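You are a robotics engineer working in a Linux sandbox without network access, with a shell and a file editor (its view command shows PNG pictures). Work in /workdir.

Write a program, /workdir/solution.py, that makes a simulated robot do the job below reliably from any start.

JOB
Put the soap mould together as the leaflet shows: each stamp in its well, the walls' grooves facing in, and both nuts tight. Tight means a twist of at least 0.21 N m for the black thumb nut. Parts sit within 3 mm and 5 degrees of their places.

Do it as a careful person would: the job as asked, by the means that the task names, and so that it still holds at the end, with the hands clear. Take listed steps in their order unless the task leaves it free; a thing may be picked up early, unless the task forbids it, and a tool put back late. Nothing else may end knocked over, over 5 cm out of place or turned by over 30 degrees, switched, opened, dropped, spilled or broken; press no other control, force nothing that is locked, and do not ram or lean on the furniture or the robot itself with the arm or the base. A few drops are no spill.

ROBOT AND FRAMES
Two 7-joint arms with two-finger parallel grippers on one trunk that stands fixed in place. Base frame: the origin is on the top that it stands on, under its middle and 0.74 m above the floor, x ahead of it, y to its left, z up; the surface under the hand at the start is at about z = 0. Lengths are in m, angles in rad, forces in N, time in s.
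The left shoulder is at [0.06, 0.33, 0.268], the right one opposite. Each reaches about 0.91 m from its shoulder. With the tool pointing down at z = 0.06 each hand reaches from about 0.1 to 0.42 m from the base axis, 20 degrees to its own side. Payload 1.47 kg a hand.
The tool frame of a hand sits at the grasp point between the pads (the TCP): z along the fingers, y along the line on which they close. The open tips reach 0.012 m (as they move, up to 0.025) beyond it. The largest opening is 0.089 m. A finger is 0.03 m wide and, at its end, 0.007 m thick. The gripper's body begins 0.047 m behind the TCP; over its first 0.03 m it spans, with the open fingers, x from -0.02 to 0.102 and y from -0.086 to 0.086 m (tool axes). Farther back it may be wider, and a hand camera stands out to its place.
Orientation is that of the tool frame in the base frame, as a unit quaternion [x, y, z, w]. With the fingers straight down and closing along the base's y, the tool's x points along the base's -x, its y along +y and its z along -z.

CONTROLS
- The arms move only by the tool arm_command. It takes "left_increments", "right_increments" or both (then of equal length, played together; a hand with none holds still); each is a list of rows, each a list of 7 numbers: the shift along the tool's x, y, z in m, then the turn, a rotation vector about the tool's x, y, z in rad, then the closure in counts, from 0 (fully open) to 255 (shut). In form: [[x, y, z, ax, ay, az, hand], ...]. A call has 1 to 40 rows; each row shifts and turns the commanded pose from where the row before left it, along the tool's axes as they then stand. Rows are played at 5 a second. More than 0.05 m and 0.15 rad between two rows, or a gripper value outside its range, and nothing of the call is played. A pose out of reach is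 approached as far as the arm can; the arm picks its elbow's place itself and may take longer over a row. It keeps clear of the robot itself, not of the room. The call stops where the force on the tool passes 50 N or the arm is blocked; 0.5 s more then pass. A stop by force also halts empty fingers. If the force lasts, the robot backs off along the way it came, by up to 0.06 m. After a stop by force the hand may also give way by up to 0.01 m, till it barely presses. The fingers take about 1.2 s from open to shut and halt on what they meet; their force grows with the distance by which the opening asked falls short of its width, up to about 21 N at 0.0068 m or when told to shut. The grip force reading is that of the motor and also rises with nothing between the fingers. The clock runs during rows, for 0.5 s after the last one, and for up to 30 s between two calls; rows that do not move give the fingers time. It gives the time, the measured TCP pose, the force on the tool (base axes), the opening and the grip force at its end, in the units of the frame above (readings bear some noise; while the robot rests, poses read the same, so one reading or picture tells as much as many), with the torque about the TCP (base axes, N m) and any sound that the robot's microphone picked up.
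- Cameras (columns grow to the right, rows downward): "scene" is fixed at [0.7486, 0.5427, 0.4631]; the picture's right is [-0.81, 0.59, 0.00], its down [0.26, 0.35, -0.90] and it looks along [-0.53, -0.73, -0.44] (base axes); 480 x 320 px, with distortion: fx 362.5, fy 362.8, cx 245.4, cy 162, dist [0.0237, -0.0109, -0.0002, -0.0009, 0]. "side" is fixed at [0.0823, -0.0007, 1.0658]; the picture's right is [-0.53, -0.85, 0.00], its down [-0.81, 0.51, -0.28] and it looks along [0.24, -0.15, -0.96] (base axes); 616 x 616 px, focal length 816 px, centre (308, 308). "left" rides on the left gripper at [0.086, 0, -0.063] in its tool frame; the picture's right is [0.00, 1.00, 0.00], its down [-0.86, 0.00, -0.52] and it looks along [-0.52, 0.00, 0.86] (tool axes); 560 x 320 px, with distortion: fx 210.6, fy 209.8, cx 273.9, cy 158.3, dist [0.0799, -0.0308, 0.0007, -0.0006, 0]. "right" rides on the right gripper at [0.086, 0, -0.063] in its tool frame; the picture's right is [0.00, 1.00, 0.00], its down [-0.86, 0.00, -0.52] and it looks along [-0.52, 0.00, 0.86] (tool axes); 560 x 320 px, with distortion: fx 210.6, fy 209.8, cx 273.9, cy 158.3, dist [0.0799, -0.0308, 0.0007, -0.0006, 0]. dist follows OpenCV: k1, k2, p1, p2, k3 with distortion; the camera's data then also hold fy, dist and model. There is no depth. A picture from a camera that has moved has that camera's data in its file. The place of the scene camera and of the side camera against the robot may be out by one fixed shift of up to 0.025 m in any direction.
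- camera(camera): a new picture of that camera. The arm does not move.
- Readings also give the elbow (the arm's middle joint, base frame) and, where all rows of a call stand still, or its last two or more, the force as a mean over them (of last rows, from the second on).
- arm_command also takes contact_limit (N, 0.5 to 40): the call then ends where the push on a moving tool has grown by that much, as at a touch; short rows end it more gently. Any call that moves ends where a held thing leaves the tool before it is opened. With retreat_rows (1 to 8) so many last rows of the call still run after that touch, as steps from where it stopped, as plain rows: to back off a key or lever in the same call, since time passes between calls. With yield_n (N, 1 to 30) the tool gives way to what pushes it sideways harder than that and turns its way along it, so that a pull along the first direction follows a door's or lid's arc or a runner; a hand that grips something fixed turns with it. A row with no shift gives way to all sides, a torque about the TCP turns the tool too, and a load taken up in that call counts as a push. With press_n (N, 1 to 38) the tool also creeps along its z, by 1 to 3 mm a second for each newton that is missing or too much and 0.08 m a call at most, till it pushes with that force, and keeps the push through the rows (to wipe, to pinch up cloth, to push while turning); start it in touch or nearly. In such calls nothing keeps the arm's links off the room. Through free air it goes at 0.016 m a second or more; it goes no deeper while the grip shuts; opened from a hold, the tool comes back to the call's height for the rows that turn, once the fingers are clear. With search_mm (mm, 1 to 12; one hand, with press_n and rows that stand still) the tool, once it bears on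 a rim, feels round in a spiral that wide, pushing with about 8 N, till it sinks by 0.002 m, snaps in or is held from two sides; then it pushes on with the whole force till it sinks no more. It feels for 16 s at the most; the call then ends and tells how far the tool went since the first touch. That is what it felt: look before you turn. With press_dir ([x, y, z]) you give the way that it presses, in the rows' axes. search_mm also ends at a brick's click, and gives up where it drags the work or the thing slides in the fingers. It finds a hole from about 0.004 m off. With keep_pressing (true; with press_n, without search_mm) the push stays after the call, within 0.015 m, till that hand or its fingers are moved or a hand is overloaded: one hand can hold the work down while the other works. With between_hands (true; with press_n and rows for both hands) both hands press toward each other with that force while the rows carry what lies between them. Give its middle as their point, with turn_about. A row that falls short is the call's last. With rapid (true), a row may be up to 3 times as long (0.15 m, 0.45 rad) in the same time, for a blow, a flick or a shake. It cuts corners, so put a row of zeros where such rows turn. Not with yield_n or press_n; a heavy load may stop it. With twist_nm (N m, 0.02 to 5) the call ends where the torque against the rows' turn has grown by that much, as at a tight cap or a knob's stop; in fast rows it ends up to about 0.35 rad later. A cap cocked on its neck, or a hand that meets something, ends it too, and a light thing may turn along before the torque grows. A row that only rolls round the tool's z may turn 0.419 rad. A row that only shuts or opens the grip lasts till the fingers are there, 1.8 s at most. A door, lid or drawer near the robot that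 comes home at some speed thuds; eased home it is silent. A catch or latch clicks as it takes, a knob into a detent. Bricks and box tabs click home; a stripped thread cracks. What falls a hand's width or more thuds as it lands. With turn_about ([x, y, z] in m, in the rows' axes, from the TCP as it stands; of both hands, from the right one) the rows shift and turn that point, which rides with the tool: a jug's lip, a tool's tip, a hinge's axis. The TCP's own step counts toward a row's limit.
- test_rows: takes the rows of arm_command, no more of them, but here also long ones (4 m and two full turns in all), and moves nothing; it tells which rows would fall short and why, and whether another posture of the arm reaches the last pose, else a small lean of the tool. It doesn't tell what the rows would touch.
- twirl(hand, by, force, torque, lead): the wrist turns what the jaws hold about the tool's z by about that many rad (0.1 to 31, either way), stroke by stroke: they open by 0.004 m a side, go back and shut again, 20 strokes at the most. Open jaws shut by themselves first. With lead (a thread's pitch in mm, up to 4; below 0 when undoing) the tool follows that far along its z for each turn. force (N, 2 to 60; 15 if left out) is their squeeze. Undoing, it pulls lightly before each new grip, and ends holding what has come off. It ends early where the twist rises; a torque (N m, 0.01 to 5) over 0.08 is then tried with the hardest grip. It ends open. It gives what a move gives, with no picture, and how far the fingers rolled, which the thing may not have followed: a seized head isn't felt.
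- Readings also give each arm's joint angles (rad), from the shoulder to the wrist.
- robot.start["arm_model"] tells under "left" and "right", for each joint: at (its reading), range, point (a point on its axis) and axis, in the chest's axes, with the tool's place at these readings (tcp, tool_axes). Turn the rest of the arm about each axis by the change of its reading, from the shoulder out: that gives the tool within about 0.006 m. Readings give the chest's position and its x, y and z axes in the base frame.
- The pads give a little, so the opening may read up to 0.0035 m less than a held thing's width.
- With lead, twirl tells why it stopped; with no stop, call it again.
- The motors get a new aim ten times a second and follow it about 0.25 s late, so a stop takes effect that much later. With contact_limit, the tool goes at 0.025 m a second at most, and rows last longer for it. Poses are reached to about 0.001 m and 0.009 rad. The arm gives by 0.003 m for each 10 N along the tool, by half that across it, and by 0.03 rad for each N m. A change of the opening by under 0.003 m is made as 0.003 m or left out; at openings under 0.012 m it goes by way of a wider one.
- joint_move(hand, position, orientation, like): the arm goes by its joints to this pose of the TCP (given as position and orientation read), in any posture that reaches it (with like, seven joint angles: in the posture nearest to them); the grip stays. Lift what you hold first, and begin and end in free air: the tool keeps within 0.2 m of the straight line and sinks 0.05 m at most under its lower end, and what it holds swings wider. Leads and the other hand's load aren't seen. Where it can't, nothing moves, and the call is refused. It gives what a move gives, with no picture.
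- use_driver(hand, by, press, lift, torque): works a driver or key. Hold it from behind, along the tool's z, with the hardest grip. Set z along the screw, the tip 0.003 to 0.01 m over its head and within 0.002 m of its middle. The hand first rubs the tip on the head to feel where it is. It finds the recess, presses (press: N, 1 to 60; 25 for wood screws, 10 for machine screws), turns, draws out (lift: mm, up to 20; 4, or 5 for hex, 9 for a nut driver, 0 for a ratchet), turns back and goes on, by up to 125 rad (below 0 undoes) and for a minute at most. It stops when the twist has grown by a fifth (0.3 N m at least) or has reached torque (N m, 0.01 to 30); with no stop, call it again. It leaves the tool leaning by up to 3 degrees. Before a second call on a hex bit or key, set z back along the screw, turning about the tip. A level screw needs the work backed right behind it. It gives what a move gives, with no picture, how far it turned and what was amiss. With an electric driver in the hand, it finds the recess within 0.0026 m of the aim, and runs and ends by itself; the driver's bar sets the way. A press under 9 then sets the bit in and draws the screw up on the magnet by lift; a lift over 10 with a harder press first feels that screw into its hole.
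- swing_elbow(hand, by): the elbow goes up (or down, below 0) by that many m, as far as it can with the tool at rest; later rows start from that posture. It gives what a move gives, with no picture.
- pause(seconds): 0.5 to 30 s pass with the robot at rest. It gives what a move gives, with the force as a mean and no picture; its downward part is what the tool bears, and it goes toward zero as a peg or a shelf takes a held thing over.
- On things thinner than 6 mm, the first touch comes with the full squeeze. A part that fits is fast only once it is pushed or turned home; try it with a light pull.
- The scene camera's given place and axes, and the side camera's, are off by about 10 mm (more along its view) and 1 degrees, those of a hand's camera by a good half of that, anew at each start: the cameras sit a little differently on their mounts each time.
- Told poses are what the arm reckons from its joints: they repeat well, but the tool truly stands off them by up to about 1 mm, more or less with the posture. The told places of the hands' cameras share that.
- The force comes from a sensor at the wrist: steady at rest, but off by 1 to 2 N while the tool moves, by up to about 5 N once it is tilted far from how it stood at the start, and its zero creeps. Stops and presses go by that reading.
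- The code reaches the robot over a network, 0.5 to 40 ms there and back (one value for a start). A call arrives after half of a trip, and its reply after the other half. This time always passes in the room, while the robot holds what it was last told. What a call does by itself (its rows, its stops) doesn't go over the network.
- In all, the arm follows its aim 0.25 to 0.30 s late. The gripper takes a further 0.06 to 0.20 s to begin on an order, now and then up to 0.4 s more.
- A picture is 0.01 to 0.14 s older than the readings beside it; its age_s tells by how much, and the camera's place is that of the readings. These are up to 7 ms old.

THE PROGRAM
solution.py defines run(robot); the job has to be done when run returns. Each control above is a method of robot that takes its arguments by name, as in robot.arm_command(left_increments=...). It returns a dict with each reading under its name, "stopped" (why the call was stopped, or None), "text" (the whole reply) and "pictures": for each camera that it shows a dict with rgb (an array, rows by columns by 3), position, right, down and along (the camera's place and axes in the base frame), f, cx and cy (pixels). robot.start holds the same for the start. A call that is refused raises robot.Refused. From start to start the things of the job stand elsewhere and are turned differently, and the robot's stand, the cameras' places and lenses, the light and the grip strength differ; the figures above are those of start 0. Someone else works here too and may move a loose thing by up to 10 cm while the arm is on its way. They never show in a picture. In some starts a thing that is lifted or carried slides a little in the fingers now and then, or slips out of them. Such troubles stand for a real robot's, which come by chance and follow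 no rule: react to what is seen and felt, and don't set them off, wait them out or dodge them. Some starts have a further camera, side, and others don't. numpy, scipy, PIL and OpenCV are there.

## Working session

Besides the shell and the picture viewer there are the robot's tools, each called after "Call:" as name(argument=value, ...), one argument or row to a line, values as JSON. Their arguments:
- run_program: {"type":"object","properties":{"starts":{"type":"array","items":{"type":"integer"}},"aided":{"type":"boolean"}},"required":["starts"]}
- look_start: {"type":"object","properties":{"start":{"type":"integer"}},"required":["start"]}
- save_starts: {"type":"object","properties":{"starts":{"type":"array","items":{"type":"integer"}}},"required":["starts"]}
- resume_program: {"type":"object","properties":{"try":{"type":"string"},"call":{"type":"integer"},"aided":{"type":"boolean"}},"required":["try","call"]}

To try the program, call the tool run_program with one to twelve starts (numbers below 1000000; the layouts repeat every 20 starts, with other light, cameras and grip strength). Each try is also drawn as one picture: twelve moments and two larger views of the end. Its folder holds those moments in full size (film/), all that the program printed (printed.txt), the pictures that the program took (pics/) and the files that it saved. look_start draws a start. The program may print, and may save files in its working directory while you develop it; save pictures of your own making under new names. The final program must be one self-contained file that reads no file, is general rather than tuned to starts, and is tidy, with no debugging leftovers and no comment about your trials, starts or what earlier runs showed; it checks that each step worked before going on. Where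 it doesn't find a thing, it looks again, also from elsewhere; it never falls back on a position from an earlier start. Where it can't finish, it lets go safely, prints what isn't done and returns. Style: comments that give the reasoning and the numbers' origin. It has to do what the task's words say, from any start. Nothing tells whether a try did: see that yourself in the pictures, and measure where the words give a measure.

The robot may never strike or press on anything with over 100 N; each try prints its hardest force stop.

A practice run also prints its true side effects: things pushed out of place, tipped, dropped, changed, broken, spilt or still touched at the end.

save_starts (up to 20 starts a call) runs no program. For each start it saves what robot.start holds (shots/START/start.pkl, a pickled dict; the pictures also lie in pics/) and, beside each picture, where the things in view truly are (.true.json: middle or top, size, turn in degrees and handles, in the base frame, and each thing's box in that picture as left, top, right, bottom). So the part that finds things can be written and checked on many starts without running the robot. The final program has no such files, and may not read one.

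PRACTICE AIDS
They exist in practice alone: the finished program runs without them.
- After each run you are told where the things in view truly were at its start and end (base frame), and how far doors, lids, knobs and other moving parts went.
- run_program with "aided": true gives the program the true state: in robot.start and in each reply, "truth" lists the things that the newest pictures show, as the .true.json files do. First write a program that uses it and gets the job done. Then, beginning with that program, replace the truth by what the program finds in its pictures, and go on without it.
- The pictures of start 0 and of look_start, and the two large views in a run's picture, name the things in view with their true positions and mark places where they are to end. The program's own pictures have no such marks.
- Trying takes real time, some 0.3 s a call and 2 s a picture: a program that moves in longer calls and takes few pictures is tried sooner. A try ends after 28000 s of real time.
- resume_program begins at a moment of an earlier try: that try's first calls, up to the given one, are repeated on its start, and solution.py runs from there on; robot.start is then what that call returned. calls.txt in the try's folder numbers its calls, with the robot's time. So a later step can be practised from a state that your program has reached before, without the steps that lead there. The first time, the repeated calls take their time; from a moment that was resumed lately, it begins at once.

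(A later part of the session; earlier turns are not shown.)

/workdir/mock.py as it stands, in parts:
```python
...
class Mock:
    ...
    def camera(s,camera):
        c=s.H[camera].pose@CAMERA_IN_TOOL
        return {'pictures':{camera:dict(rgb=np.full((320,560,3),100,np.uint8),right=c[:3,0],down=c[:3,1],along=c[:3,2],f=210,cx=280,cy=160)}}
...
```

Call:
run_program(
  starts=[214,220,221,222,224,225,229,230,237,233,234,227],
)

```text
start 214: the program ran to its end; ended at 1646 s after 1091 calls; force stops 0; side effects: none; picture: runs/030_start214/film.png
truly, at the start (base frame, m): soap mould base middle [0.337, -0.185, 0.047], turned 179.0 degrees; long wall middle [0.263, 0.074, 0.028], turned 179.0 degrees; short wall middle [0.467, 0.276, 0.028], turned 99.0 degrees; cross divider middle [0.438, 0.262, 0.028], turned -90.0 degrees; long wall middle [0.282, 0.195, 0.028], turned 90.0 degrees; short wall middle [0.386, 0.131, 0.028], turned 90.0 degrees; cross divider middle [0.438, 0.128, 0.028], turned -90.0 degrees; long divider middle [0.334, 0.195, 0.028], turned -90.0 degrees; lavender stamp middle [0.307, -0.316, 0.015], turned -90.0 degrees; lavender stamp middle [0.292, -0.382, 0.015], turned 89.0 degrees; pine stamp middle [0.379, -0.316, 0.015], turned -90.0 degrees; pine stamp middle [0.379, -0.386, 0.015], turned -90.0 degrees; honey stamp middle [0.512, -0.36, 0.012], turned 90.0 degrees; honey stamp middle [0.433, -0.4, 0.015], turned -152.0 degrees; clamp bar middle [0.263, -0.48, 0.013], turned -3.0 degrees; black thumb nut middle [0.235, -0.316, 0.017], turned -90.0 degrees
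truly, at the end (base frame, m): soap mould base middle [0.337, -0.184, 0.047], turned 179.0 degrees; long wall middle [0.338, -0.127, 0.053], turned 179.0 degrees; short wall middle [0.434, -0.185, 0.053], turned 89.0 degrees; cross divider middle [0.369, -0.184, 0.053], turned -91.0 degrees; long wall middle [0.337, -0.241, 0.053], turned -1.0 degrees; short wall middle [0.241, -0.182, 0.053], turned -91.0 degrees; cross divider middle [0.307, -0.183, 0.053], turned -90.0 degrees; long divider middle [0.338, -0.184, 0.053], turned -1.0 degrees; lavender stamp middle [0.276, -0.156, 0.035], turned -136.0 degrees; lavender stamp middle [0.275, -0.21, 0.035], turned 88.0 degrees; pine stamp middle [0.338, -0.157, 0.035], turned -61.0 degrees; pine stamp middle [0.337, -0.211, 0.035], turned -31.0 degrees; honey stamp middle [0.399, -0.211, 0.035], turned 31.0 degrees; honey stamp middle [0.4, -0.157, 0.035], turned -168.0 degrees; clamp bar middle [0.338, -0.183, 0.079], turned -1.0 degrees; black thumb nut middle [0.27, -0.309, 0.017], turned -174.0 degrees
Trying again: there is no way to take the thumb nut where it lies.
Trying again: there is no way to take the thumb nut where it lies.
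Trying again: the fingers did not get the thumb nut.
Trying again: the fingers did not get the thumb nut.
Trying again: the fingers did not get the thumb nut.
Giving up: a thumb nut is nowhere to be seen. Not fitted: 2 x thumb nut.

start 220: the program ran to its end; ended at 1484 s after 778 calls; force stops 0; side effects: none; picture: runs/030_start220/film.png
truly, at the start (base frame, m): soap mould base middle [0.367, -0.155, 0.047], turned -88.0 degrees; long wall middle [0.239, 0.149, 0.028], turned 90.0 degrees; short wall middle [0.395, 0.213, 0.028], turned 90.0 degrees; cross divider middle [0.447, 0.216, 0.028], turned -90.0 degrees; long wall middle [0.291, 0.149, 0.028], turned 90.0 degrees; short wall middle [0.395, 0.085, 0.028], turned 90.0 degrees; cross divider middle [0.447, 0.082, 0.028], turned -90.0 degrees; long divider middle [0.343, 0.149, 0.028], turned -90.0 degrees; lavender stamp middle [0.223, -0.318, 0.007], turned -157.0 degrees; lavender stamp middle [0.233, -0.383, 0.015], turned -149.0 degrees; pine stamp middle [0.398, -0.376, 0.015], turned 177.0 degrees; pine stamp middle [0.399, -0.434, 0.015], turned -176.0 degrees; honey stamp middle [0.451, -0.366, 0.015], turned -90.0 degrees; honey stamp middle [0.451, -0.436, 0.015], turned -90.0 degrees; clamp bar middle [0.37, -0.499, 0.022], turned -4.0 degrees; black thumb nut middle [0.335, -0.578, 0.009], turned 124.0 degrees
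truly, at the end (base frame, m): soap mould base middle [0.367, -0.155, 0.047], turned -88.0 degrees; long wall middle [0.424, -0.153, 0.053], turned 92.0 degrees; short wall middle [0.364, -0.059, 0.053], turned -178.0 degrees; cross divider middle [0.367, -0.125, 0.053], turned 2.0 degrees; long wall middle [0.311, -0.158, 0.053], turned -88.0 degrees; short wall middle [0.372, -0.251, 0.053], turned 2.0 degrees; cross divider middle [0.369, -0.186, 0.053], turned 2.0 degrees; long divider middle [0.368, -0.156, 0.053], turned -88.0 degrees; lavender stamp middle [0.392, -0.092, 0.035], turned 10.0 degrees; lavender stamp middle [0.338, -0.094, 0.035], turned 139.0 degrees; pine stamp middle [0.341, -0.156, 0.035], turned 164.0 degrees; pine stamp middle [0.395, -0.154, 0.035], turned -129.0 degrees; honey stamp middle [0.343, -0.218, 0.035], turned -20.0 degrees; honey stamp middle [0.396, -0.216, 0.035], turned -111.0 degrees; clamp bar middle [0.368, -0.155, 0.079], turned 92.0 degrees; black thumb nut middle [0.373, -0.287, 0.094], turned 130.0 degrees
The mould is together and both nuts are tight.

start 221: the program ran to its end; ended at 1623 s after 871 calls; force stops 0; side effects: none; picture: runs/030_start221/film.png
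truly, at the start (base frame, m): soap mould base middle [0.309, -0.107, 0.047], turned -88.0 degrees; long wall middle [0.188, 0.201, 0.028], turned 88.0 degrees; short wall middle [0.347, 0.259, 0.028], turned 88.0 degrees; cross divider middle [0.399, 0.26, 0.028], turned -92.0 degrees; long wall middle [0.24, 0.199, 0.028], turned 88.0 degrees; short wall middle [0.342, 0.131, 0.028], turned 88.0 degrees; cross divider middle [0.394, 0.126, 0.028], turned -92.0 degrees; long divider middle [0.292, 0.197, 0.028], turned -92.0 degrees; lavender stamp middle [0.228, -0.552, 0.007], turned 70.0 degrees; lavender stamp middle [0.257, -0.386, 0.015], turned -90.0 degrees; pine stamp middle [0.329, -0.316, 0.015], turned -90.0 degrees; pine stamp middle [0.344, -0.371, 0.015], turned -179.0 degrees; honey stamp middle [0.401, -0.316, 0.015], turned -90.0 degrees; honey stamp middle [0.401, -0.386, 0.015], turned -90.0 degrees; clamp bar middle [0.301, -0.465, 0.022], turned 0.0 degrees; black thumb nut middle [0.217, -0.324, 0.017], turned 47.0 degrees
truly, at the end (base frame, m): soap mould base middle [0.309, -0.107, 0.047], turned -87.0 degrees; long wall middle [0.252, -0.109, 0.053], turned -87.0 degrees; short wall middle [0.314, -0.203, 0.053], turned 3.0 degrees; cross divider middle [0.311, -0.137, 0.053], turned 3.0 degrees; long wall middle [0.367, -0.104, 0.053], turned 92.0 degrees; short wall middle [0.305, -0.01, 0.053], turned -177.0 degrees; cross divider middle [0.308, -0.075, 0.053], turned 3.0 degrees; long divider middle [0.31, -0.106, 0.053], turned -87.0 degrees; lavender stamp middle [0.334, -0.043, 0.035], turned 178.0 degrees; lavender stamp middle [0.28, -0.046, 0.035], turned -117.0 degrees; pine stamp middle [0.283, -0.107, 0.035], turned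 2.0 degrees; pine stamp middle [0.337, -0.105, 0.035], turned -131.0 degrees; honey stamp middle [0.339, -0.167, 0.035], turned -114.0 degrees; honey stamp middle [0.285, -0.169, 0.035], turned -43.0 degrees; clamp bar middle [0.31, -0.106, 0.079], turned 93.0 degrees; black thumb nut middle [0.315, -0.238, 0.094], turned 86.0 degrees
Trying again: the cross divider slipped out of the fingers.
The mould is together and both nuts are tight.

start 222: the program ran to its end; ended at 1519 s after 786 calls; force stops 0; side effects: none; picture: runs/030_start222/film.png
truly, at the start (base frame, m): soap mould base middle [0.31, -0.096, 0.047], turned -9.0 degrees; long wall middle [0.217, 0.195, 0.028], turned 89.0 degrees; short wall middle [0.374, 0.256, 0.028], turned 89.0 degrees; cross divider middle [0.426, 0.258, 0.028], turned -91.0 degrees; long wall middle [0.29, 0.154, 0.028], turned 91.0 degrees; short wall middle [0.402, 0.184, 0.028], turned -89.0 degrees; cross divider middle [0.423, 0.124, 0.028], turned -91.0 degrees; long divider middle [0.321, 0.193, 0.028], turned -91.0 degrees; lavender stamp middle [0.283, -0.293, 0.015], turned 87.0 degrees; lavender stamp middle [0.307, -0.386, 0.015], turned -90.0 degrees; pine stamp middle [0.507, -0.38, 0.013], turned -180.0 degrees; pine stamp middle [0.379, -0.386, 0.015], turned -90.0 degrees; honey stamp middle [0.422, -0.279, 0.013], turned 60.0 degrees; honey stamp middle [0.429, -0.38, 0.015], turned -173.0 degrees; clamp bar middle [0.35, -0.449, 0.022], turned 0.0 degrees; black thumb nut middle [0.211, -0.263, 0.009], turned 98.0 degrees
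truly, at the end (base frame, m): soap mould base middle [0.31, -0.096, 0.047], turned -9.0 degrees; long wall middle [0.319, -0.04, 0.053], turned 170.0 degrees; short wall middle [0.404, -0.112, 0.053], turned 80.0 degrees; cross divider middle [0.34, -0.101, 0.053], turned -99.0 degrees; long wall middle [0.3, -0.153, 0.053], turned -9.0 degrees; short wall middle [0.215, -0.081, 0.053], turned -99.0 degrees; cross divider middle [0.279, -0.091, 0.053], turned -99.0 degrees; long divider middle [0.31, -0.096, 0.053], turned -9.0 degrees; lavender stamp middle [0.245, -0.113, 0.035], turned 108.0 degrees; lavender stamp middle [0.253, -0.06, 0.035], turned 21.0 degrees; pine stamp middle [0.315, -0.07, 0.035], turned -132.0 degrees; pine stamp middle [0.306, -0.122, 0.035], turned -40.0 degrees; honey stamp middle [0.375, -0.08, 0.035], turned -170.0 degrees; honey stamp middle [0.366, -0.133, 0.035], turned 127.0 degrees; clamp bar middle [0.309, -0.096, 0.079], turned -9.0 degrees; black thumb nut middle [0.44, -0.118, 0.094], turned -116.0 degrees
The mould is together and both nuts are tight.

start 224: the program ran to its end; ended at 1498 s after 785 calls; force stops 0; side effects: none; picture: runs/030_start224/film.png
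truly, at the start (base frame, m): soap mould base middle [0.358, -0.105, 0.047], turned -91.0 degrees; long wall middle [0.23, 0.195, 0.028], turned 90.0 degrees; short wall middle [0.386, 0.259, 0.028], turned 90.0 degrees; cross divider middle [0.438, 0.262, 0.028], turned -90.0 degrees; long wall middle [0.282, 0.195, 0.028], turned 90.0 degrees; short wall middle [0.386, 0.131, 0.028], turned 90.0 degrees; cross divider middle [0.438, 0.128, 0.028], turned -90.0 degrees; long divider middle [0.334, 0.195, 0.028], turned -90.0 degrees; lavender stamp middle [0.257, -0.33, 0.015], turned 115.0 degrees; lavender stamp middle [0.321, -0.339, 0.015], turned -161.0 degrees; pine stamp middle [0.379, -0.316, 0.015], turned -90.0 degrees; pine stamp middle [0.379, -0.386, 0.015], turned -90.0 degrees; honey stamp middle [0.436, -0.328, 0.015], turned -126.0 degrees; honey stamp middle [0.451, -0.386, 0.015], turned -90.0 degrees; clamp bar middle [0.259, -0.456, 0.02], turned -4.0 degrees; black thumb nut middle [0.221, -0.269, 0.009], turned 65.0 degrees
truly, at the end (base frame, m): soap mould base middle [0.358, -0.106, 0.047], turned -91.0 degrees; long wall middle [0.415, -0.107, 0.053], turned 89.0 degrees; short wall middle [0.357, -0.202, 0.053], turned -1.0 degrees; cross divider middle [0.357, -0.137, 0.053], turned -1.0 degrees; long wall middle [0.3, -0.105, 0.053], turned -91.0 degrees; short wall middle [0.359, -0.01, 0.053], turned 180.0 degrees; cross divider middle [0.358, -0.075, 0.053], turned -1.0 degrees; long divider middle [0.357, -0.106, 0.053], turned -91.0 degrees; lavender stamp middle [0.386, -0.043, 0.035], turned 160.0 degrees; lavender stamp middle [0.331, -0.044, 0.035], turned -27.0 degrees; pine stamp middle [0.331, -0.105, 0.035], turned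 -16.0 degrees; pine stamp middle [0.385, -0.105, 0.035], turned -45.0 degrees; honey stamp middle [0.33, -0.167, 0.035], turned -53.0 degrees; honey stamp middle [0.384, -0.167, 0.035], turned -128.0 degrees; clamp bar middle [0.358, -0.105, 0.079], turned 90.0 degrees; black thumb nut middle [0.356, -0.238, 0.094], turned -173.0 degrees
The mould is together and both nuts are tight.

start 225: the program ran to its end; ended at 1492 s after 801 calls; force stops 0; side effects: none; picture: runs/030_start225/film.png
truly, at the start (base frame, m): soap mould base middle [0.355, -0.01, 0.047], turned -90.0 degrees; long wall middle [0.23, 0.295, 0.028], turned 90.0 degrees; short wall middle [0.386, 0.359, 0.028], turned 90.0 degrees; cross divider middle [0.438, 0.362, 0.028], turned -90.0 degrees; long wall middle [0.282, 0.295, 0.028], turned 90.0 degrees; short wall middle [0.386, 0.231, 0.028], turned 90.0 degrees; cross divider middle [0.438, 0.228, 0.028], turned -90.0 degrees; long divider middle [0.334, 0.295, 0.028], turned -90.0 degrees; lavender stamp middle [0.229, -0.228, 0.015], turned 149.0 degrees; lavender stamp middle [0.209, -0.422, 0.007], turned -128.0 degrees; pine stamp middle [0.456, -0.205, 0.015], turned -18.0 degrees; pine stamp middle [0.379, -0.286, 0.015], turned -90.0 degrees; honey stamp middle [0.507, -0.296, 0.013], turned -8.0 degrees; honey stamp middle [0.451, -0.286, 0.015], turned -90.0 degrees; clamp bar middle [0.35, -0.349, 0.022], turned 0.0 degrees; black thumb nut middle [0.208, -0.167, 0.009], turned 4.0 degrees
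truly, at the end (base frame, m): soap mould base middle [0.355, -0.01, 0.047], turned -90.0 degrees; long wall middle [0.298, -0.01, 0.053], turned -90.0 degrees; short wall middle [0.355, -0.106, 0.053], turned 0.0 degrees; cross divider middle [0.355, -0.041, 0.053], turned 180.0 degrees; long wall middle [0.412, -0.01, 0.053], turned 90.0 degrees; short wall middle [0.355, 0.087, 0.053], turned -180.0 degrees; cross divider middle [0.355, 0.021, 0.053], turned 0.0 degrees; long divider middle [0.355, -0.01, 0.053], turned -90.0 degrees; lavender stamp middle [0.328, 0.053, 0.035], turned 58.0 degrees; lavender stamp middle [0.381, 0.052, 0.035], turned -39.0 degrees; pine stamp middle [0.329, -0.01, 0.035], turned -18.0 degrees; pine stamp middle [0.382, -0.01, 0.035], turned -60.0 degrees; honey stamp middle [0.383, -0.072, 0.035], turned -53.0 degrees; honey stamp middle [0.328, -0.072, 0.035], turned -61.0 degrees; clamp bar middle [0.355, -0.01, 0.079], turned 90.0 degrees; black thumb nut middle [0.355, -0.142, 0.094], turned -49.0 degrees
The mould is together and both nuts are tight.

start 229: the program ran to its end; ended at 1526 s after 835 calls; force stops 0; side effects: none; picture: runs/030_start229/film.png
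truly, at the start (base frame, m): soap mould base middle [0.355, -0.01, 0.047], turned -90.0 degrees; long wall middle [0.23, 0.295, 0.028], turned 90.0 degrees; short wall middle [0.386, 0.359, 0.028], turned 90.0 degrees; cross divider middle [0.438, 0.362, 0.028], turned -90.0 degrees; long wall middle [0.282, 0.295, 0.028], turned 90.0 degrees; short wall middle [0.214, 0.183, 0.028], turned -1.0 degrees; cross divider middle [0.438, 0.228, 0.028], turned -90.0 degrees; long divider middle [0.334, 0.295, 0.028], turned -90.0 degrees; lavender stamp middle [0.25, -0.435, 0.007], turned 91.0 degrees; lavender stamp middle [0.325, -0.445, 0.007], turned -89.0 degrees; pine stamp middle [0.191, -0.238, 0.012], turned 1.0 degrees; pine stamp middle [0.395, -0.268, 0.015], turned 96.0 degrees; honey stamp middle [0.513, -0.295, 0.012], turned -118.0 degrees; honey stamp middle [0.451, -0.286, 0.015], turned -90.0 degrees; clamp bar middle [0.35, -0.349, 0.022], turned 0.0 degrees; black thumb nut middle [0.23, -0.171, 0.009], turned 65.0 degrees
truly, at the end (base frame, m): soap mould base middle [0.355, -0.01, 0.047], turned -90.0 degrees; long wall middle [0.297, -0.01, 0.053], turned -90.0 degrees; short wall middle [0.354, 0.086, 0.053], turned 180.0 degrees; cross divider middle [0.355, -0.041, 0.053], turned 180.0 degrees; long wall middle [0.412, -0.01, 0.053], turned 90.0 degrees; short wall middle [0.355, -0.106, 0.053], turned 0.0 degrees; cross divider middle [0.354, 0.021, 0.053], turned 0.0 degrees; long divider middle [0.355, -0.01, 0.053], turned -90.0 degrees; lavender stamp middle [0.381, 0.052, 0.035], turned 166.0 degrees; lavender stamp middle [0.327, 0.052, 0.035], turned 76.0 degrees; pine stamp middle [0.382, -0.01, 0.035], turned 106.0 degrees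; pine stamp middle [0.328, -0.01, 0.035], turned 126.0 degrees; honey stamp middle [0.382, -0.072, 0.035], turned -162.0 degrees; honey stamp middle [0.328, -0.071, 0.035], turned -45.0 degrees; clamp bar middle [0.355, -0.01, 0.079], turned 90.0 degrees; black thumb nut middle [0.355, -0.142, 0.094], turned 24.0 degrees
The mould is together and both nuts are tight.

start 230: the program ran to its end; ended at 1494 s after 781 calls; force stops 0; side effects: none; picture: runs/030_start230/film.png
truly, at the start (base frame, m): soap mould base middle [0.257, 0.015, 0.047], turned -24.0 degrees; long wall middle [0.188, 0.302, 0.028], turned 90.0 degrees; short wall middle [0.344, 0.366, 0.028], turned 90.0 degrees; cross divider middle [0.396, 0.37, 0.028], turned -90.0 degrees; long wall middle [0.24, 0.302, 0.028], turned 90.0 degrees; short wall middle [0.345, 0.238, 0.028], turned 90.0 degrees; cross divider middle [0.397, 0.236, 0.028], turned -90.0 degrees; long divider middle [0.292, 0.302, 0.028], turned -90.0 degrees; lavender stamp middle [0.256, -0.299, 0.015], turned -28.0 degrees; lavender stamp middle [0.211, -0.419, 0.007], turned -19.0 degrees; pine stamp middle [0.329, -0.216, 0.015], turned -90.0 degrees; pine stamp middle [0.329, -0.286, 0.015], turned -90.0 degrees; honey stamp middle [0.414, -0.208, 0.015], turned -55.0 degrees; honey stamp middle [0.401, -0.286, 0.015], turned -90.0 degrees; clamp bar middle [0.3, -0.349, 0.022], turned 0.0 degrees; black thumb nut middle [0.174, -0.197, 0.017], turned -12.0 degrees
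truly, at the end (base frame, m): soap mould base middle [0.257, 0.014, 0.047], turned -24.0 degrees; long wall middle [0.281, 0.066, 0.053], turned 155.0 degrees; short wall middle [0.169, 0.054, 0.053], turned -114.0 degrees; cross divider middle [0.229, 0.027, 0.053], turned 66.0 degrees; long wall middle [0.233, -0.038, 0.053], turned -24.0 degrees; short wall middle [0.345, -0.026, 0.053], turned 65.0 degrees; cross divider middle [0.285, 0.002, 0.053], turned -115.0 degrees; long divider middle [0.257, 0.014, 0.053], turned -24.0 degrees; lavender stamp middle [0.189, 0.016, 0.035], turned -82.0 degrees; lavender stamp middle [0.211, 0.064, 0.035], turned 106.0 degrees; pine stamp middle [0.268, 0.039, 0.035], turned -50.0 degrees; pine stamp middle [0.246, -0.009, 0.035], turned -39.0 degrees; honey stamp middle [0.302, -0.036, 0.035], turned -9.0 degrees; honey stamp middle [0.325, 0.013, 0.035], turned -81.0 degrees; clamp bar middle [0.257, 0.014, 0.079], turned -25.0 degrees; black thumb nut middle [0.137, 0.069, 0.094], turned 44.0 degrees
The mould is together and both nuts are tight.

start 237: the program ran to its end; ended at 1464 s after 775 calls; force stops 0; side effects: none; picture: runs/030_start237/film.png
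truly, at the start (base frame, m): soap mould base middle [0.346, -0.139, 0.047], turned 179.0 degrees; long wall middle [0.23, 0.195, 0.028], turned 90.0 degrees; short wall middle [0.386, 0.259, 0.028], turned 90.0 degrees; cross divider middle [0.438, 0.262, 0.028], turned -90.0 degrees; long wall middle [0.26, 0.144, 0.028], turned 85.0 degrees; short wall middle [0.464, 0.225, 0.028], turned -97.0 degrees; cross divider middle [0.438, 0.128, 0.028], turned -90.0 degrees; long divider middle [0.334, 0.195, 0.028], turned -90.0 degrees; lavender stamp middle [0.219, -0.396, 0.015], turned -77.0 degrees; lavender stamp middle [0.213, -0.525, 0.007], turned -122.0 degrees; pine stamp middle [0.379, -0.316, 0.015], turned -90.0 degrees; pine stamp middle [0.379, -0.386, 0.015], turned -90.0 degrees; honey stamp middle [0.513, -0.388, 0.012], turned 59.0 degrees; honey stamp middle [0.451, -0.386, 0.015], turned -90.0 degrees; clamp bar middle [0.35, -0.449, 0.022], turned 0.0 degrees; black thumb nut middle [0.338, -0.261, 0.009], turned -136.0 degrees
truly, at the end (base frame, m): soap mould base middle [0.346, -0.139, 0.047], turned 179.0 degrees; long wall middle [0.347, -0.081, 0.053], turned 179.0 degrees; short wall middle [0.442, -0.14, 0.053], turned 89.0 degrees; cross divider middle [0.315, -0.138, 0.053], turned -91.0 degrees; long wall middle [0.345, -0.196, 0.053], turned -1.0 degrees; short wall middle [0.25, -0.137, 0.053], turned -91.0 degrees; cross divider middle [0.377, -0.139, 0.053], turned -91.0 degrees; long divider middle [0.345, -0.139, 0.053], turned -1.0 degrees; lavender stamp middle [0.285, -0.11, 0.035], turned -63.0 degrees; lavender stamp middle [0.284, -0.165, 0.035], turned -49.0 degrees; pine stamp middle [0.346, -0.166, 0.035],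 turned -61.0 degrees; pine stamp middle [0.347, -0.112, 0.035], turned -31.0 degrees; honey stamp middle [0.408, -0.167, 0.035], turned 14.0 degrees; honey stamp middle [0.408, -0.113, 0.035], turned -61.0 degrees; clamp bar middle [0.347, -0.139, 0.079], turned -1.0 degrees; black thumb nut middle [0.214, -0.136, 0.094], turned 14.0 degrees
The mould is together and both nuts are tight.

start 233: the program ran to its end; ended at 1587 s after 838 calls; force stops 0; side effects: none; picture: runs/030_start233/film.png
truly, at the start (base frame, m): soap mould base middle [0.37, -0.056, 0.047], turned -91.0 degrees; long wall middle [0.236, 0.226, 0.028], turned -98.0 degrees; short wall middle [0.386, 0.309, 0.028], turned 90.0 degrees; cross divider middle [0.438, 0.312, 0.028], turned -90.0 degrees; long wall middle [0.282, 0.245, 0.028], turned 90.0 degrees; short wall middle [0.386, 0.181, 0.028], turned 90.0 degrees; cross divider middle [0.438, 0.178, 0.028], turned -90.0 degrees; long divider middle [0.334, 0.245, 0.028], turned -90.0 degrees; lavender stamp middle [0.307, -0.266, 0.015], turned -90.0 degrees; lavender stamp middle [0.235, -0.214, 0.007], turned -57.0 degrees; pine stamp middle [0.379, -0.266, 0.015], turned -90.0 degrees; pine stamp middle [0.388, -0.324, 0.015], turned -69.0 degrees; honey stamp middle [0.449, -0.253, 0.015], turned -91.0 degrees; honey stamp middle [0.451, -0.336, 0.015], turned -90.0 degrees; clamp bar middle [0.35, -0.399, 0.022], turned 0.0 degrees; black thumb nut middle [0.353, -0.485, 0.009], turned 67.0 degrees
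truly, at the end (base frame, m): soap mould base middle [0.37, -0.056, 0.047], turned -91.0 degrees; long wall middle [0.313, -0.056, 0.053], turned -91.0 degrees; short wall middle [0.371, 0.04, 0.053], turned 179.0 degrees; cross divider middle [0.371, -0.025, 0.053], turned 180.0 degrees; long wall middle [0.427, -0.056, 0.053], turned 89.0 degrees; short wall middle [0.37, -0.152, 0.053], turned -1.0 degrees; cross divider middle [0.37, -0.087, 0.053], turned 0.0 degrees; long divider middle [0.371, -0.056, 0.053], turned -90.0 degrees; lavender stamp middle [0.344, 0.007, 0.035], turned 29.0 degrees; lavender stamp middle [0.398, 0.006, 0.035], turned 76.0 degrees; pine stamp middle [0.343, -0.055, 0.035], turned -106.0 degrees; pine stamp middle [0.397, -0.055, 0.035], turned -40.0 degrees; honey stamp middle [0.343, -0.117, 0.035], turned -18.0 degrees; honey stamp middle [0.397, -0.118, 0.035], turned -139.0 degrees; clamp bar middle [0.37, -0.055, 0.079], turned 89.0 degrees; black thumb nut middle [0.371, 0.076, 0.094], turned 123.0 degrees
Trying again: the pine stamp is no longer where it was.
Trying again: the short wall slipped out of the fingers.
The mould is together and both nuts are tight.

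start 234: the program ran to its end; ended at 1479 s after 784 calls; force stops 0; side effects: none; picture: runs/030_start234/film.png
truly, at the start (base frame, m): soap mould base middle [0.337, -0.185, 0.047], turned 179.0 degrees; long wall middle [0.263, 0.074, 0.028], turned 179.0 degrees; short wall middle [0.467, 0.276, 0.028], turned 99.0 degrees; cross divider middle [0.438, 0.262, 0.028], turned -90.0 degrees; long wall middle [0.282, 0.195, 0.028], turned 90.0 degrees; short wall middle [0.386, 0.131, 0.028], turned 90.0 degrees; cross divider middle [0.438, 0.128, 0.028], turned -90.0 degrees; long divider middle [0.334, 0.195, 0.028], turned -90.0 degrees; lavender stamp middle [0.307, -0.316, 0.015], turned -90.0 degrees; lavender stamp middle [0.292, -0.382, 0.015], turned 89.0 degrees; pine stamp middle [0.379, -0.316, 0.015], turned -90.0 degrees; pine stamp middle [0.379, -0.386, 0.015], turned -90.0 degrees; honey stamp middle [0.512, -0.36, 0.012], turned 90.0 degrees; honey stamp middle [0.433, -0.4, 0.015], turned -152.0 degrees; clamp bar middle [0.263, -0.48, 0.013], turned -3.0 degrees; black thumb nut middle [0.235, -0.316, 0.017], turned -90.0 degrees
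truly, at the end (base frame, m): soap mould base middle [0.337, -0.186, 0.047], turned 179.0 degrees; long wall middle [0.338, -0.128, 0.053], turned 179.0 degrees; short wall middle [0.434, -0.187, 0.053], turned 89.0 degrees; cross divider middle [0.306, -0.185, 0.053], turned -91.0 degrees; long wall middle [0.336, -0.243, 0.053], turned -1.0 degrees; short wall middle [0.241, -0.184, 0.053], turned -91.0 degrees; cross divider middle [0.368, -0.186, 0.053], turned -91.0 degrees; long divider middle [0.337, -0.185, 0.053], turned -1.0 degrees; lavender stamp middle [0.275, -0.157, 0.035], turned -136.0 degrees; lavender stamp middle [0.275, -0.212, 0.035], turned 88.0 degrees; pine stamp middle [0.338, -0.158, 0.035], turned -61.0 degrees; pine stamp middle [0.337, -0.212, 0.035], turned -31.0 degrees; honey stamp middle [0.399, -0.213, 0.035], turned 32.0 degrees; honey stamp middle [0.399, -0.16, 0.035], turned -167.0 degrees; clamp bar middle [0.337, -0.186, 0.079], turned -1.0 degrees; black thumb nut middle [0.469, -0.188, 0.093], turned -23.0 degrees
The mould is together and both nuts are tight.

start 227: the program ran to its end; ended at 1986 s after 932 calls; force stops 0; side effects: none; picture: runs/030_start227/film.png
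truly, at the start (base frame, m): soap mould base middle [0.323, -0.114, 0.047], turned 12.0 degrees; long wall middle [0.23, 0.195, 0.028], turned 90.0 degrees; short wall middle [0.386, 0.259, 0.028], turned 90.0 degrees; cross divider middle [0.438, 0.262, 0.028], turned -90.0 degrees; long wall middle [0.282, 0.195, 0.028], turned 90.0 degrees; short wall middle [0.333, 0.028, 0.005], turned -159.0 degrees; cross divider middle [0.438, 0.128, 0.028], turned -90.0 degrees; long divider middle [0.334, 0.195, 0.028], turned -90.0 degrees; lavender stamp middle [0.306, -0.393, 0.015], turned -91.0 degrees; lavender stamp middle [0.359, -0.261, 0.007], turned -164.0 degrees; pine stamp middle [0.379, -0.316, 0.015], turned -90.0 degrees; pine stamp middle [0.379, -0.386, 0.015], turned -90.0 degrees; honey stamp middle [0.454, -0.299, 0.015], turned 106.0 degrees; honey stamp middle [0.451, -0.386, 0.015], turned -90.0 degrees; clamp bar middle [0.35, -0.449, 0.022], turned 0.0 degrees; black thumb nut middle [0.255, -0.264, 0.015], turned 173.0 degrees
truly, at the end (base frame, m): soap mould base middle [0.323, -0.114, 0.047], turned 12.0 degrees; long wall middle [0.311, -0.058, 0.053], turned -168.0 degrees; short wall middle [0.417, -0.094, 0.053], turned 102.0 degrees; cross divider middle [0.292, -0.12, 0.053], turned -78.0 degrees; long wall middle [0.335, -0.17, 0.053], turned 12.0 degrees; short wall middle [0.229, -0.134, 0.053], turned 102.0 degrees; cross divider middle [0.354, -0.107, 0.053], turned -78.0 degrees; long divider middle [0.323, -0.114, 0.053], turned 12.0 degrees; lavender stamp middle [0.378, -0.074, 0.035], turned -94.0 degrees; lavender stamp middle [0.389, -0.128, 0.035], turned 73.0 degrees; pine stamp middle [0.318, -0.087, 0.035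], turned -48.0 degrees; pine stamp middle [0.328, -0.141, 0.035], turned -19.0 degrees; honey stamp middle [0.268, -0.154, 0.035], turned 177.0 degrees; honey stamp middle [0.257, -0.101, 0.035], turned -123.0 degrees; clamp bar middle [0.323, -0.114, 0.079], turned 12.0 degrees; black thumb nut middle [0.452, -0.086, 0.093], turned -75.0 degrees
Trying again: the honey stamp is no longer where it was.
Trying again: the clamp bar slipped out of the fingers.
The mould is together and both nuts are tight.
```

```bash
cd /workdir; grep -n -E "camera" runs/030_start214/calls.txt | tail -90 | awk '{printf "%s ", $0} NR%4==0{print ""}' | cut -c1-260; sed -n 700,704p runs/030_start214/calls.txt | cut -c1-250
```

```text
764:764 1171.1 s camera 774:774 1186.8 s camera 777:777 1190.2 s camera 780:780 1193.6 s camera 
783:783 1196.9 s camera 786:786 1224.7 s camera 789:789 1227.8 s camera 795:795 1235.7 s camera 
797:797 1237.6 s camera 809:809 1252.4 s camera 812:812 1255.5 s camera 815:815 1259.7 s camera 
818:818 1262.8 s camera 821:821 1266.8 s camera 824:824 1269.9 s camera 828:828 1276.0 s camera 
831:831 1278.4 s camera 834:834 1282.7 s camera 837:837 1285.7 s camera 840:840 1288.3 s camera 
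843:843 1291.8 s camera 846:846 1296.4 s camera 850:850 1302.2 s camera 853:853 1304.6 s camera 
856:856 1308.9 s camera 859:859 1311.9 s camera 862:862 1314.3 s camera 865:865 1317.8 s camera 
868:868 1322.5 s camera 871:871 1326.8 s camera 874:874 1329.5 s camera 877:877 1334.2 s camera 
880:880 1337.3 s camera 883:883 1344.2 s camera 886:886 1347.5 s camera 889:889 1350.9 s camera 
892:892 1354.2 s camera 895:895 1371.9 s camera 898:898 1374.6 s camera 902:902 1381.8 s camera 
905:905 1384.4 s camera 908:908 1388.5 s camera 911:911 1392.0 s camera 914:914 1394.8 s camera 
917:917 1398.2 s camera 920:920 1402.9 s camera 924:924 1408.2 s camera 927:927 1410.6 s camera 
930:930 1414.7 s camera 933:933 1418.3 s camera 936:936 1421.0 s camera 939:939 1424.5 s camera 
942:942 1429.1 s camera 945:945 1437.3 s camera 950:950 1442.9 s camera 953:953 1449.1 s camera 
956:956 1452.0 s camera 960:960 1457.2 s camera 966:966 1463.5 s camera 970:970 1478.8 s camera 
973:973 1481.9 s camera 976:976 1486.3 s camera 979:979 1489.0 s camera 982:982 1493.1 s camera 
985:985 1495.8 s camera 988:988 1499.1 s camera 991:991 1503.1 s camera 994:994 1505.7 s camera 
997:997 1509.0 s camera 1000:1000 1512.7 s camera 1004:1004 1518.7 s camera 1007:1007 1521.7 s camera 
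1010:1010 1525.0 s camera 1013:1013 1529.0 s camera 1016:1016 1531.6 s camera 1019:1019 1534.9 s camera 
1022:1022 1538.6 s camera 1026:1026 1558.0 s camera 1029:1029 1561.3 s camera 1032:1032 1565.3 s camera 
1035:1035 1568.5 s camera 1038:1038 1574.1 s camera 1041:1041 1577.2 s camera 1045:1045 1582.9 s camera 
1049:1049 1597.0 s camera 1052:1052 1600.3 s camera 1055:1055 1603.8 s camera 1058:1058 1607.1 s camera 
1061:1061 1641.1 s camera 1064:1064 1644.2 s camera 
700 1011.7 s arm_command
701 1011.7 s camera
702 1045.6 s joint_move
703 1046.6 s arm_command
704 1046.6 s camera
```

View /workdir/runs/030_start214/film.png

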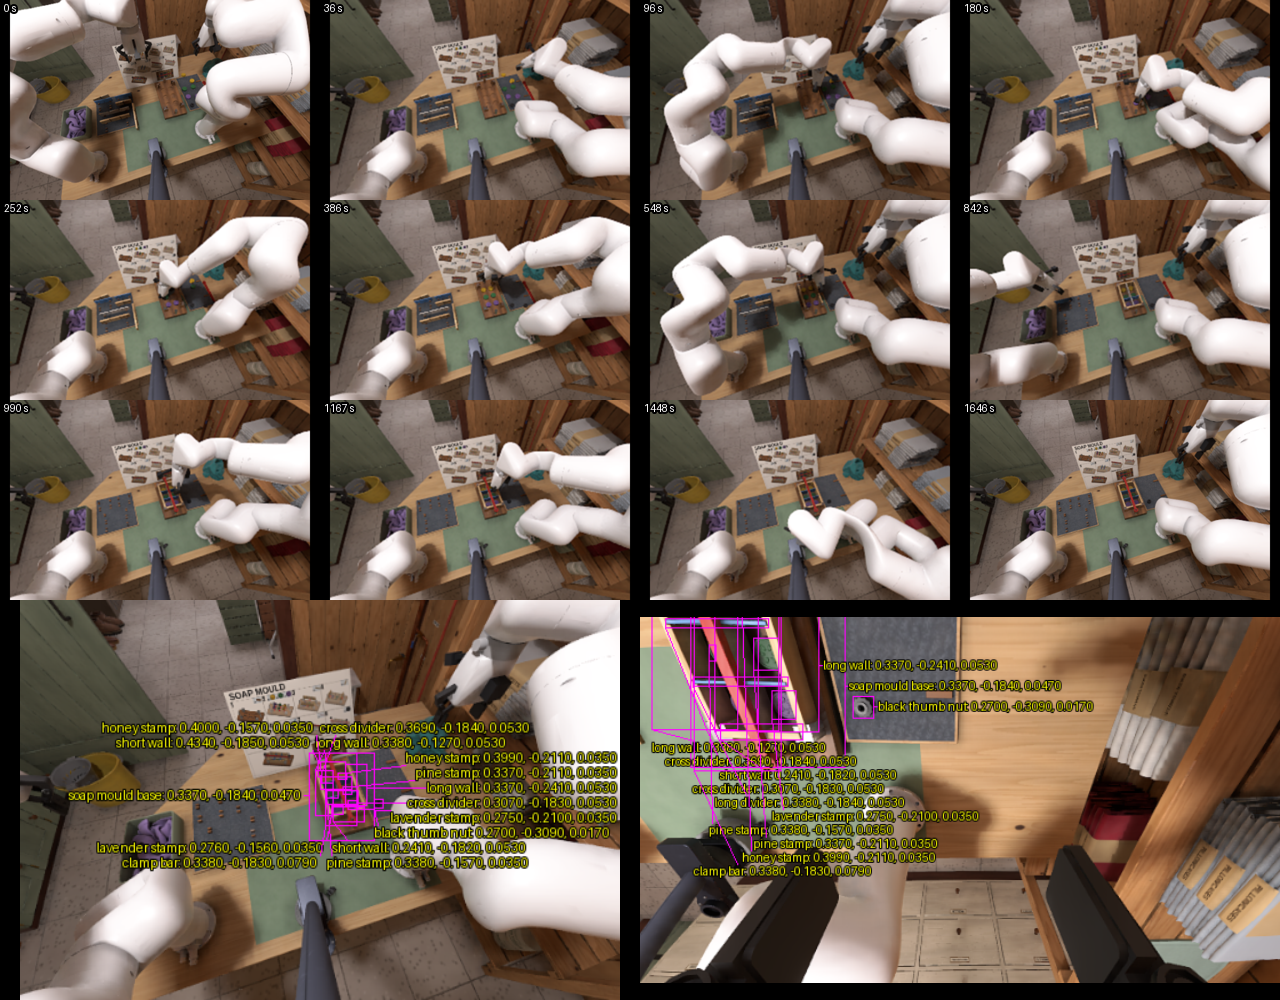

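```bash
cd /workdir && cat > sheet.py <<'E'
import glob,sys,cv2,numpy as np,os
d=glob.glob(f'runs/{sys.argv[1]}*')[0]; a,b=int(sys.argv[2]),int(sys.argv[3]); cols=int(sys.argv[4]); sc=float(sys.argv[5]); ims=[]
for f in sorted(glob.glob(d+'/pics/*.png'),key=lambda f:int(os.path.basename(f).split('_')[0])):
    n=int(os.path.basename(f).split('_')[0])
    if a<=n<=b:
        im=cv2.imread(f); im=cv2.resize((255*(im/255.)**0.7).astype(np.uint8),None,fx=sc,fy=sc,interpolation=cv2.INTER_AREA); cv2.putText(im,str(n),(5,16),0,0.55,(0,255,255),2); ims.append(im)
while len(ims)%cols: ims.append(np.zeros_like(ims[0]))
cv2.imwrite('v/a.png',np.vstack([np.hstack(ims[i:i+cols]) for i in range(0,len(ims),cols)])); print(len(ims))
E
python sheet.py 030_start214 655 765 5 0.55; cp main.py solution.py
```

```text
30
```

View /workdir/v/a.png

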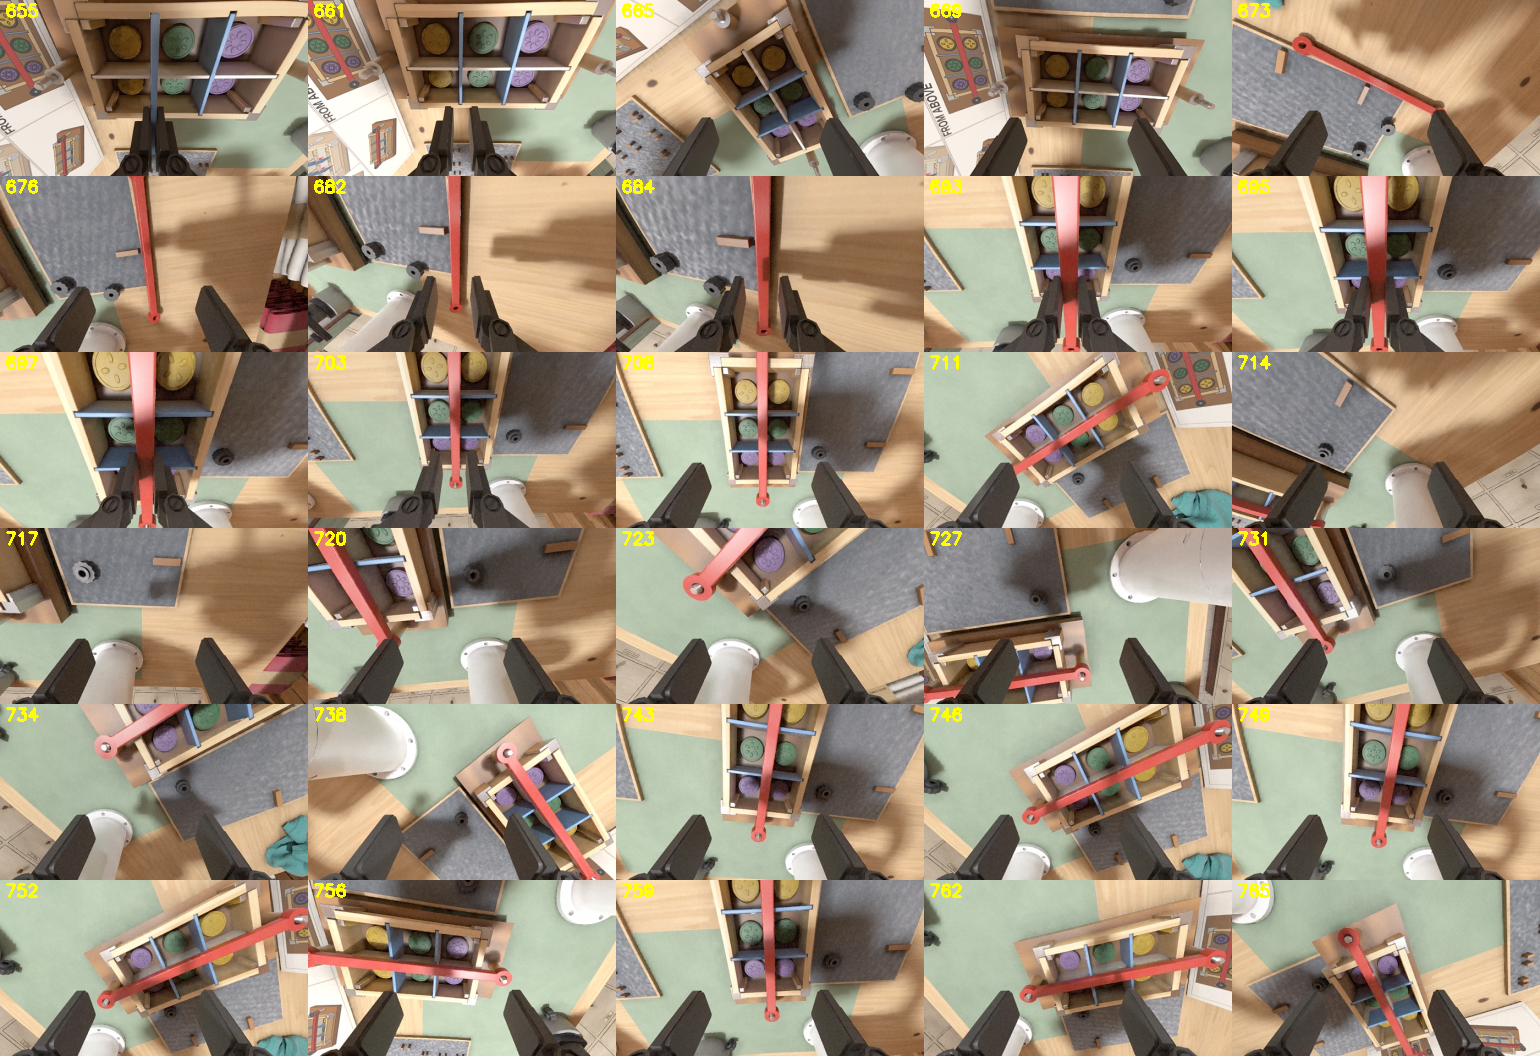

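Call:
run_program(
  starts=[214],
  aided=true,
)

```text
start 214: the program ran to its end; ended at 1522 s after 819 calls; force stops 0; side effects: none; picture: runs/031_start214/film.png
truly, at the start (base frame, m): soap mould base middle [0.337, -0.185, 0.047], turned 179.0 degrees; long wall middle [0.263, 0.074, 0.028], turned 179.0 degrees; short wall middle [0.467, 0.276, 0.028], turned 99.0 degrees; cross divider middle [0.438, 0.262, 0.028], turned -90.0 degrees; long wall middle [0.282, 0.195, 0.028], turned 90.0 degrees; short wall middle [0.386, 0.131, 0.028], turned 90.0 degrees; cross divider middle [0.438, 0.128, 0.028], turned -90.0 degrees; long divider middle [0.334, 0.195, 0.028], turned -90.0 degrees; lavender stamp middle [0.307, -0.316, 0.015], turned -90.0 degrees; lavender stamp middle [0.292, -0.382, 0.015], turned 89.0 degrees; pine stamp middle [0.379, -0.316, 0.015], turned -90.0 degrees; pine stamp middle [0.379, -0.386, 0.015], turned -90.0 degrees; honey stamp middle [0.512, -0.36, 0.012], turned 90.0 degrees; honey stamp middle [0.433, -0.4, 0.015], turned -152.0 degrees; clamp bar middle [0.263, -0.48, 0.013], turned -3.0 degrees; black thumb nut middle [0.235, -0.316, 0.017], turned -90.0 degrees
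truly, at the end (base frame, m): soap mould base middle [0.337, -0.185, 0.047], turned 179.0 degrees; long wall middle [0.338, -0.128, 0.053], turned 179.0 degrees; short wall middle [0.433, -0.188, 0.053], turned 89.0 degrees; cross divider middle [0.368, -0.186, 0.053], turned -91.0 degrees; long wall middle [0.336, -0.242, 0.053], turned -1.0 degrees; short wall middle [0.241, -0.183, 0.053], turned -91.0 degrees; cross divider middle [0.306, -0.184, 0.053], turned -91.0 degrees; long divider middle [0.337, -0.185, 0.053], turned -1.0 degrees; lavender stamp middle [0.275, -0.211, 0.035], turned -61.0 degrees; lavender stamp middle [0.275, -0.157, 0.035], turned 27.0 degrees; pine stamp middle [0.338, -0.159, 0.035], turned -62.0 degrees; pine stamp middle [0.337, -0.213, 0.035], turned -31.0 degrees; honey stamp middle [0.399, -0.214, 0.035], turned 34.0 degrees; honey stamp middle [0.4, -0.16, 0.035], turned -169.0 degrees; clamp bar middle [0.337, -0.185, 0.079], turned -1.0 degrees; black thumb nut middle [0.469, -0.188, 0.093], turned -18.0 degrees
Trying again: the lavender stamp is no longer where it was.
The mould is together and both nuts are tight.
```

```bash
cd /workdir && sed -n 676,695p runs/030_start214/calls.txt; for n in 682 684 693; do cat runs/030_start214/pics/${n}_right.json; echo; done; grep -n -i "bar" runs/031_start214/dev.txt | cut -c1-260 | head -30; cat > solution.py <<'E'
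import numpy as np
def run(robot):
    s=robot.start
    print({k:v for k,v in s.items() if k.startswith('right') or k in('t','stopped','sound')}); print(s.get('text','')[:900])
    for c in ('scene','side','right'):
        r=robot.camera(camera=c)
        print(c,[(t['name'],t['centre'],t['yaw'],t['tilt']) for t in r.get('truth',[]) if 'nut' in t['name'] or 'bar' in t['name']])
E
```

```text
676 958.8 s arm_command
677 958.8 s camera
678 960.2 s joint_move
679 962.3 s joint_move
680 963.2 s arm_command
681 963.2 s camera
682 965.8 s joint_move
683 966.7 s arm_command
684 966.7 s camera
685 968.4 s joint_move
686 970.1 s joint_move
687 971.1 s arm_command
688 971.1 s camera
689 989.9 s joint_move
690 992.0 s joint_move
691 992.9 s arm_command
692 992.9 s camera
693 995.0 s joint_move
694 996.0 s arm_command
695 996.0 s camera
{"position": [0.3329, -0.5365, 0.1615], "right": [-0.0498, -0.9415, -0.3334], "down": [-0.8538, -0.1331, 0.5034], "along": [-0.5182, 0.3098, -0.7972], "f": 210.6, "cx": 273.9, "cy": 158.3, "fy": 209.8, "dist": [0.0799, -0.0308, 0.0007, -0.0006, 0], "model": "radial", "age_s": 0.043}
{"position": [0.3334, -0.5221, 0.1206], "right": [-0.0514, -0.9403, -0.3365], "down": [-0.8523, -0.1343, 0.5055], "along": [-0.5205, 0.3128, -0.7945], "f": 210.6, "cx": 273.9, "cy": 158.3, "fy": 209.8, "dist": [0.0799, -0.0308, 0.0007, -0.0006, 0], "model": "radial", "age_s": 0.038}
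{"position": [0.4088, -0.1857, 0.2174], "right": [-0.0174, -0.9999, 0.0023], "down": [-0.853, 0.0161, 0.5216], "along": [-0.5216, 0.0071, -0.8532], "f": 210.6, "cx": 273.9, "cy": 158.3, "fy": 209.8, "dist": [0.0799, -0.0308, 0.0007, -0.0006, 0], "model": "radial", "age_s": 0.037}
17:77 found clamp bar 1 <262.5 -479.7 13.4|r-19.3 p-1.3 y177.1> 0.67
224:604   measure clamp bar <263.0 -479.9 13.3|r-19.8 p-1.1 y177.2> 0.81 -> <263.0 -479.9 13.3|r-19.8 p-1.1 y177.2> 0.81
225:604 direct clamp bar right <-14.0 -0.0 -23.9|r-0.0 p-0.0 y0.0> 0.0320 1.29 [-0.85 -0.12 0.00 2.81 0.34 0.75 -1.07] 1.00
227:610   measure clamp bar <263.2 -479.9 13.2|r-20.5 p-1.3 y177.3> 0.79 -> <263.2 -479.9 13.2|r-20.5 p-1.3 y177.3> 0.79
229:612   measure clamp bar <263.7 -480.0 13.0|r-20.9 p-1.6 y177.4> 0.77 -> <263.7 -480.0 13.0|r-20.9 p-1.6 y177.4> 0.77
240:640   check clamp bar <0.1 -0.3 0.1|r-1.6 p0.3 y-0.3> 0.80 474.93
```

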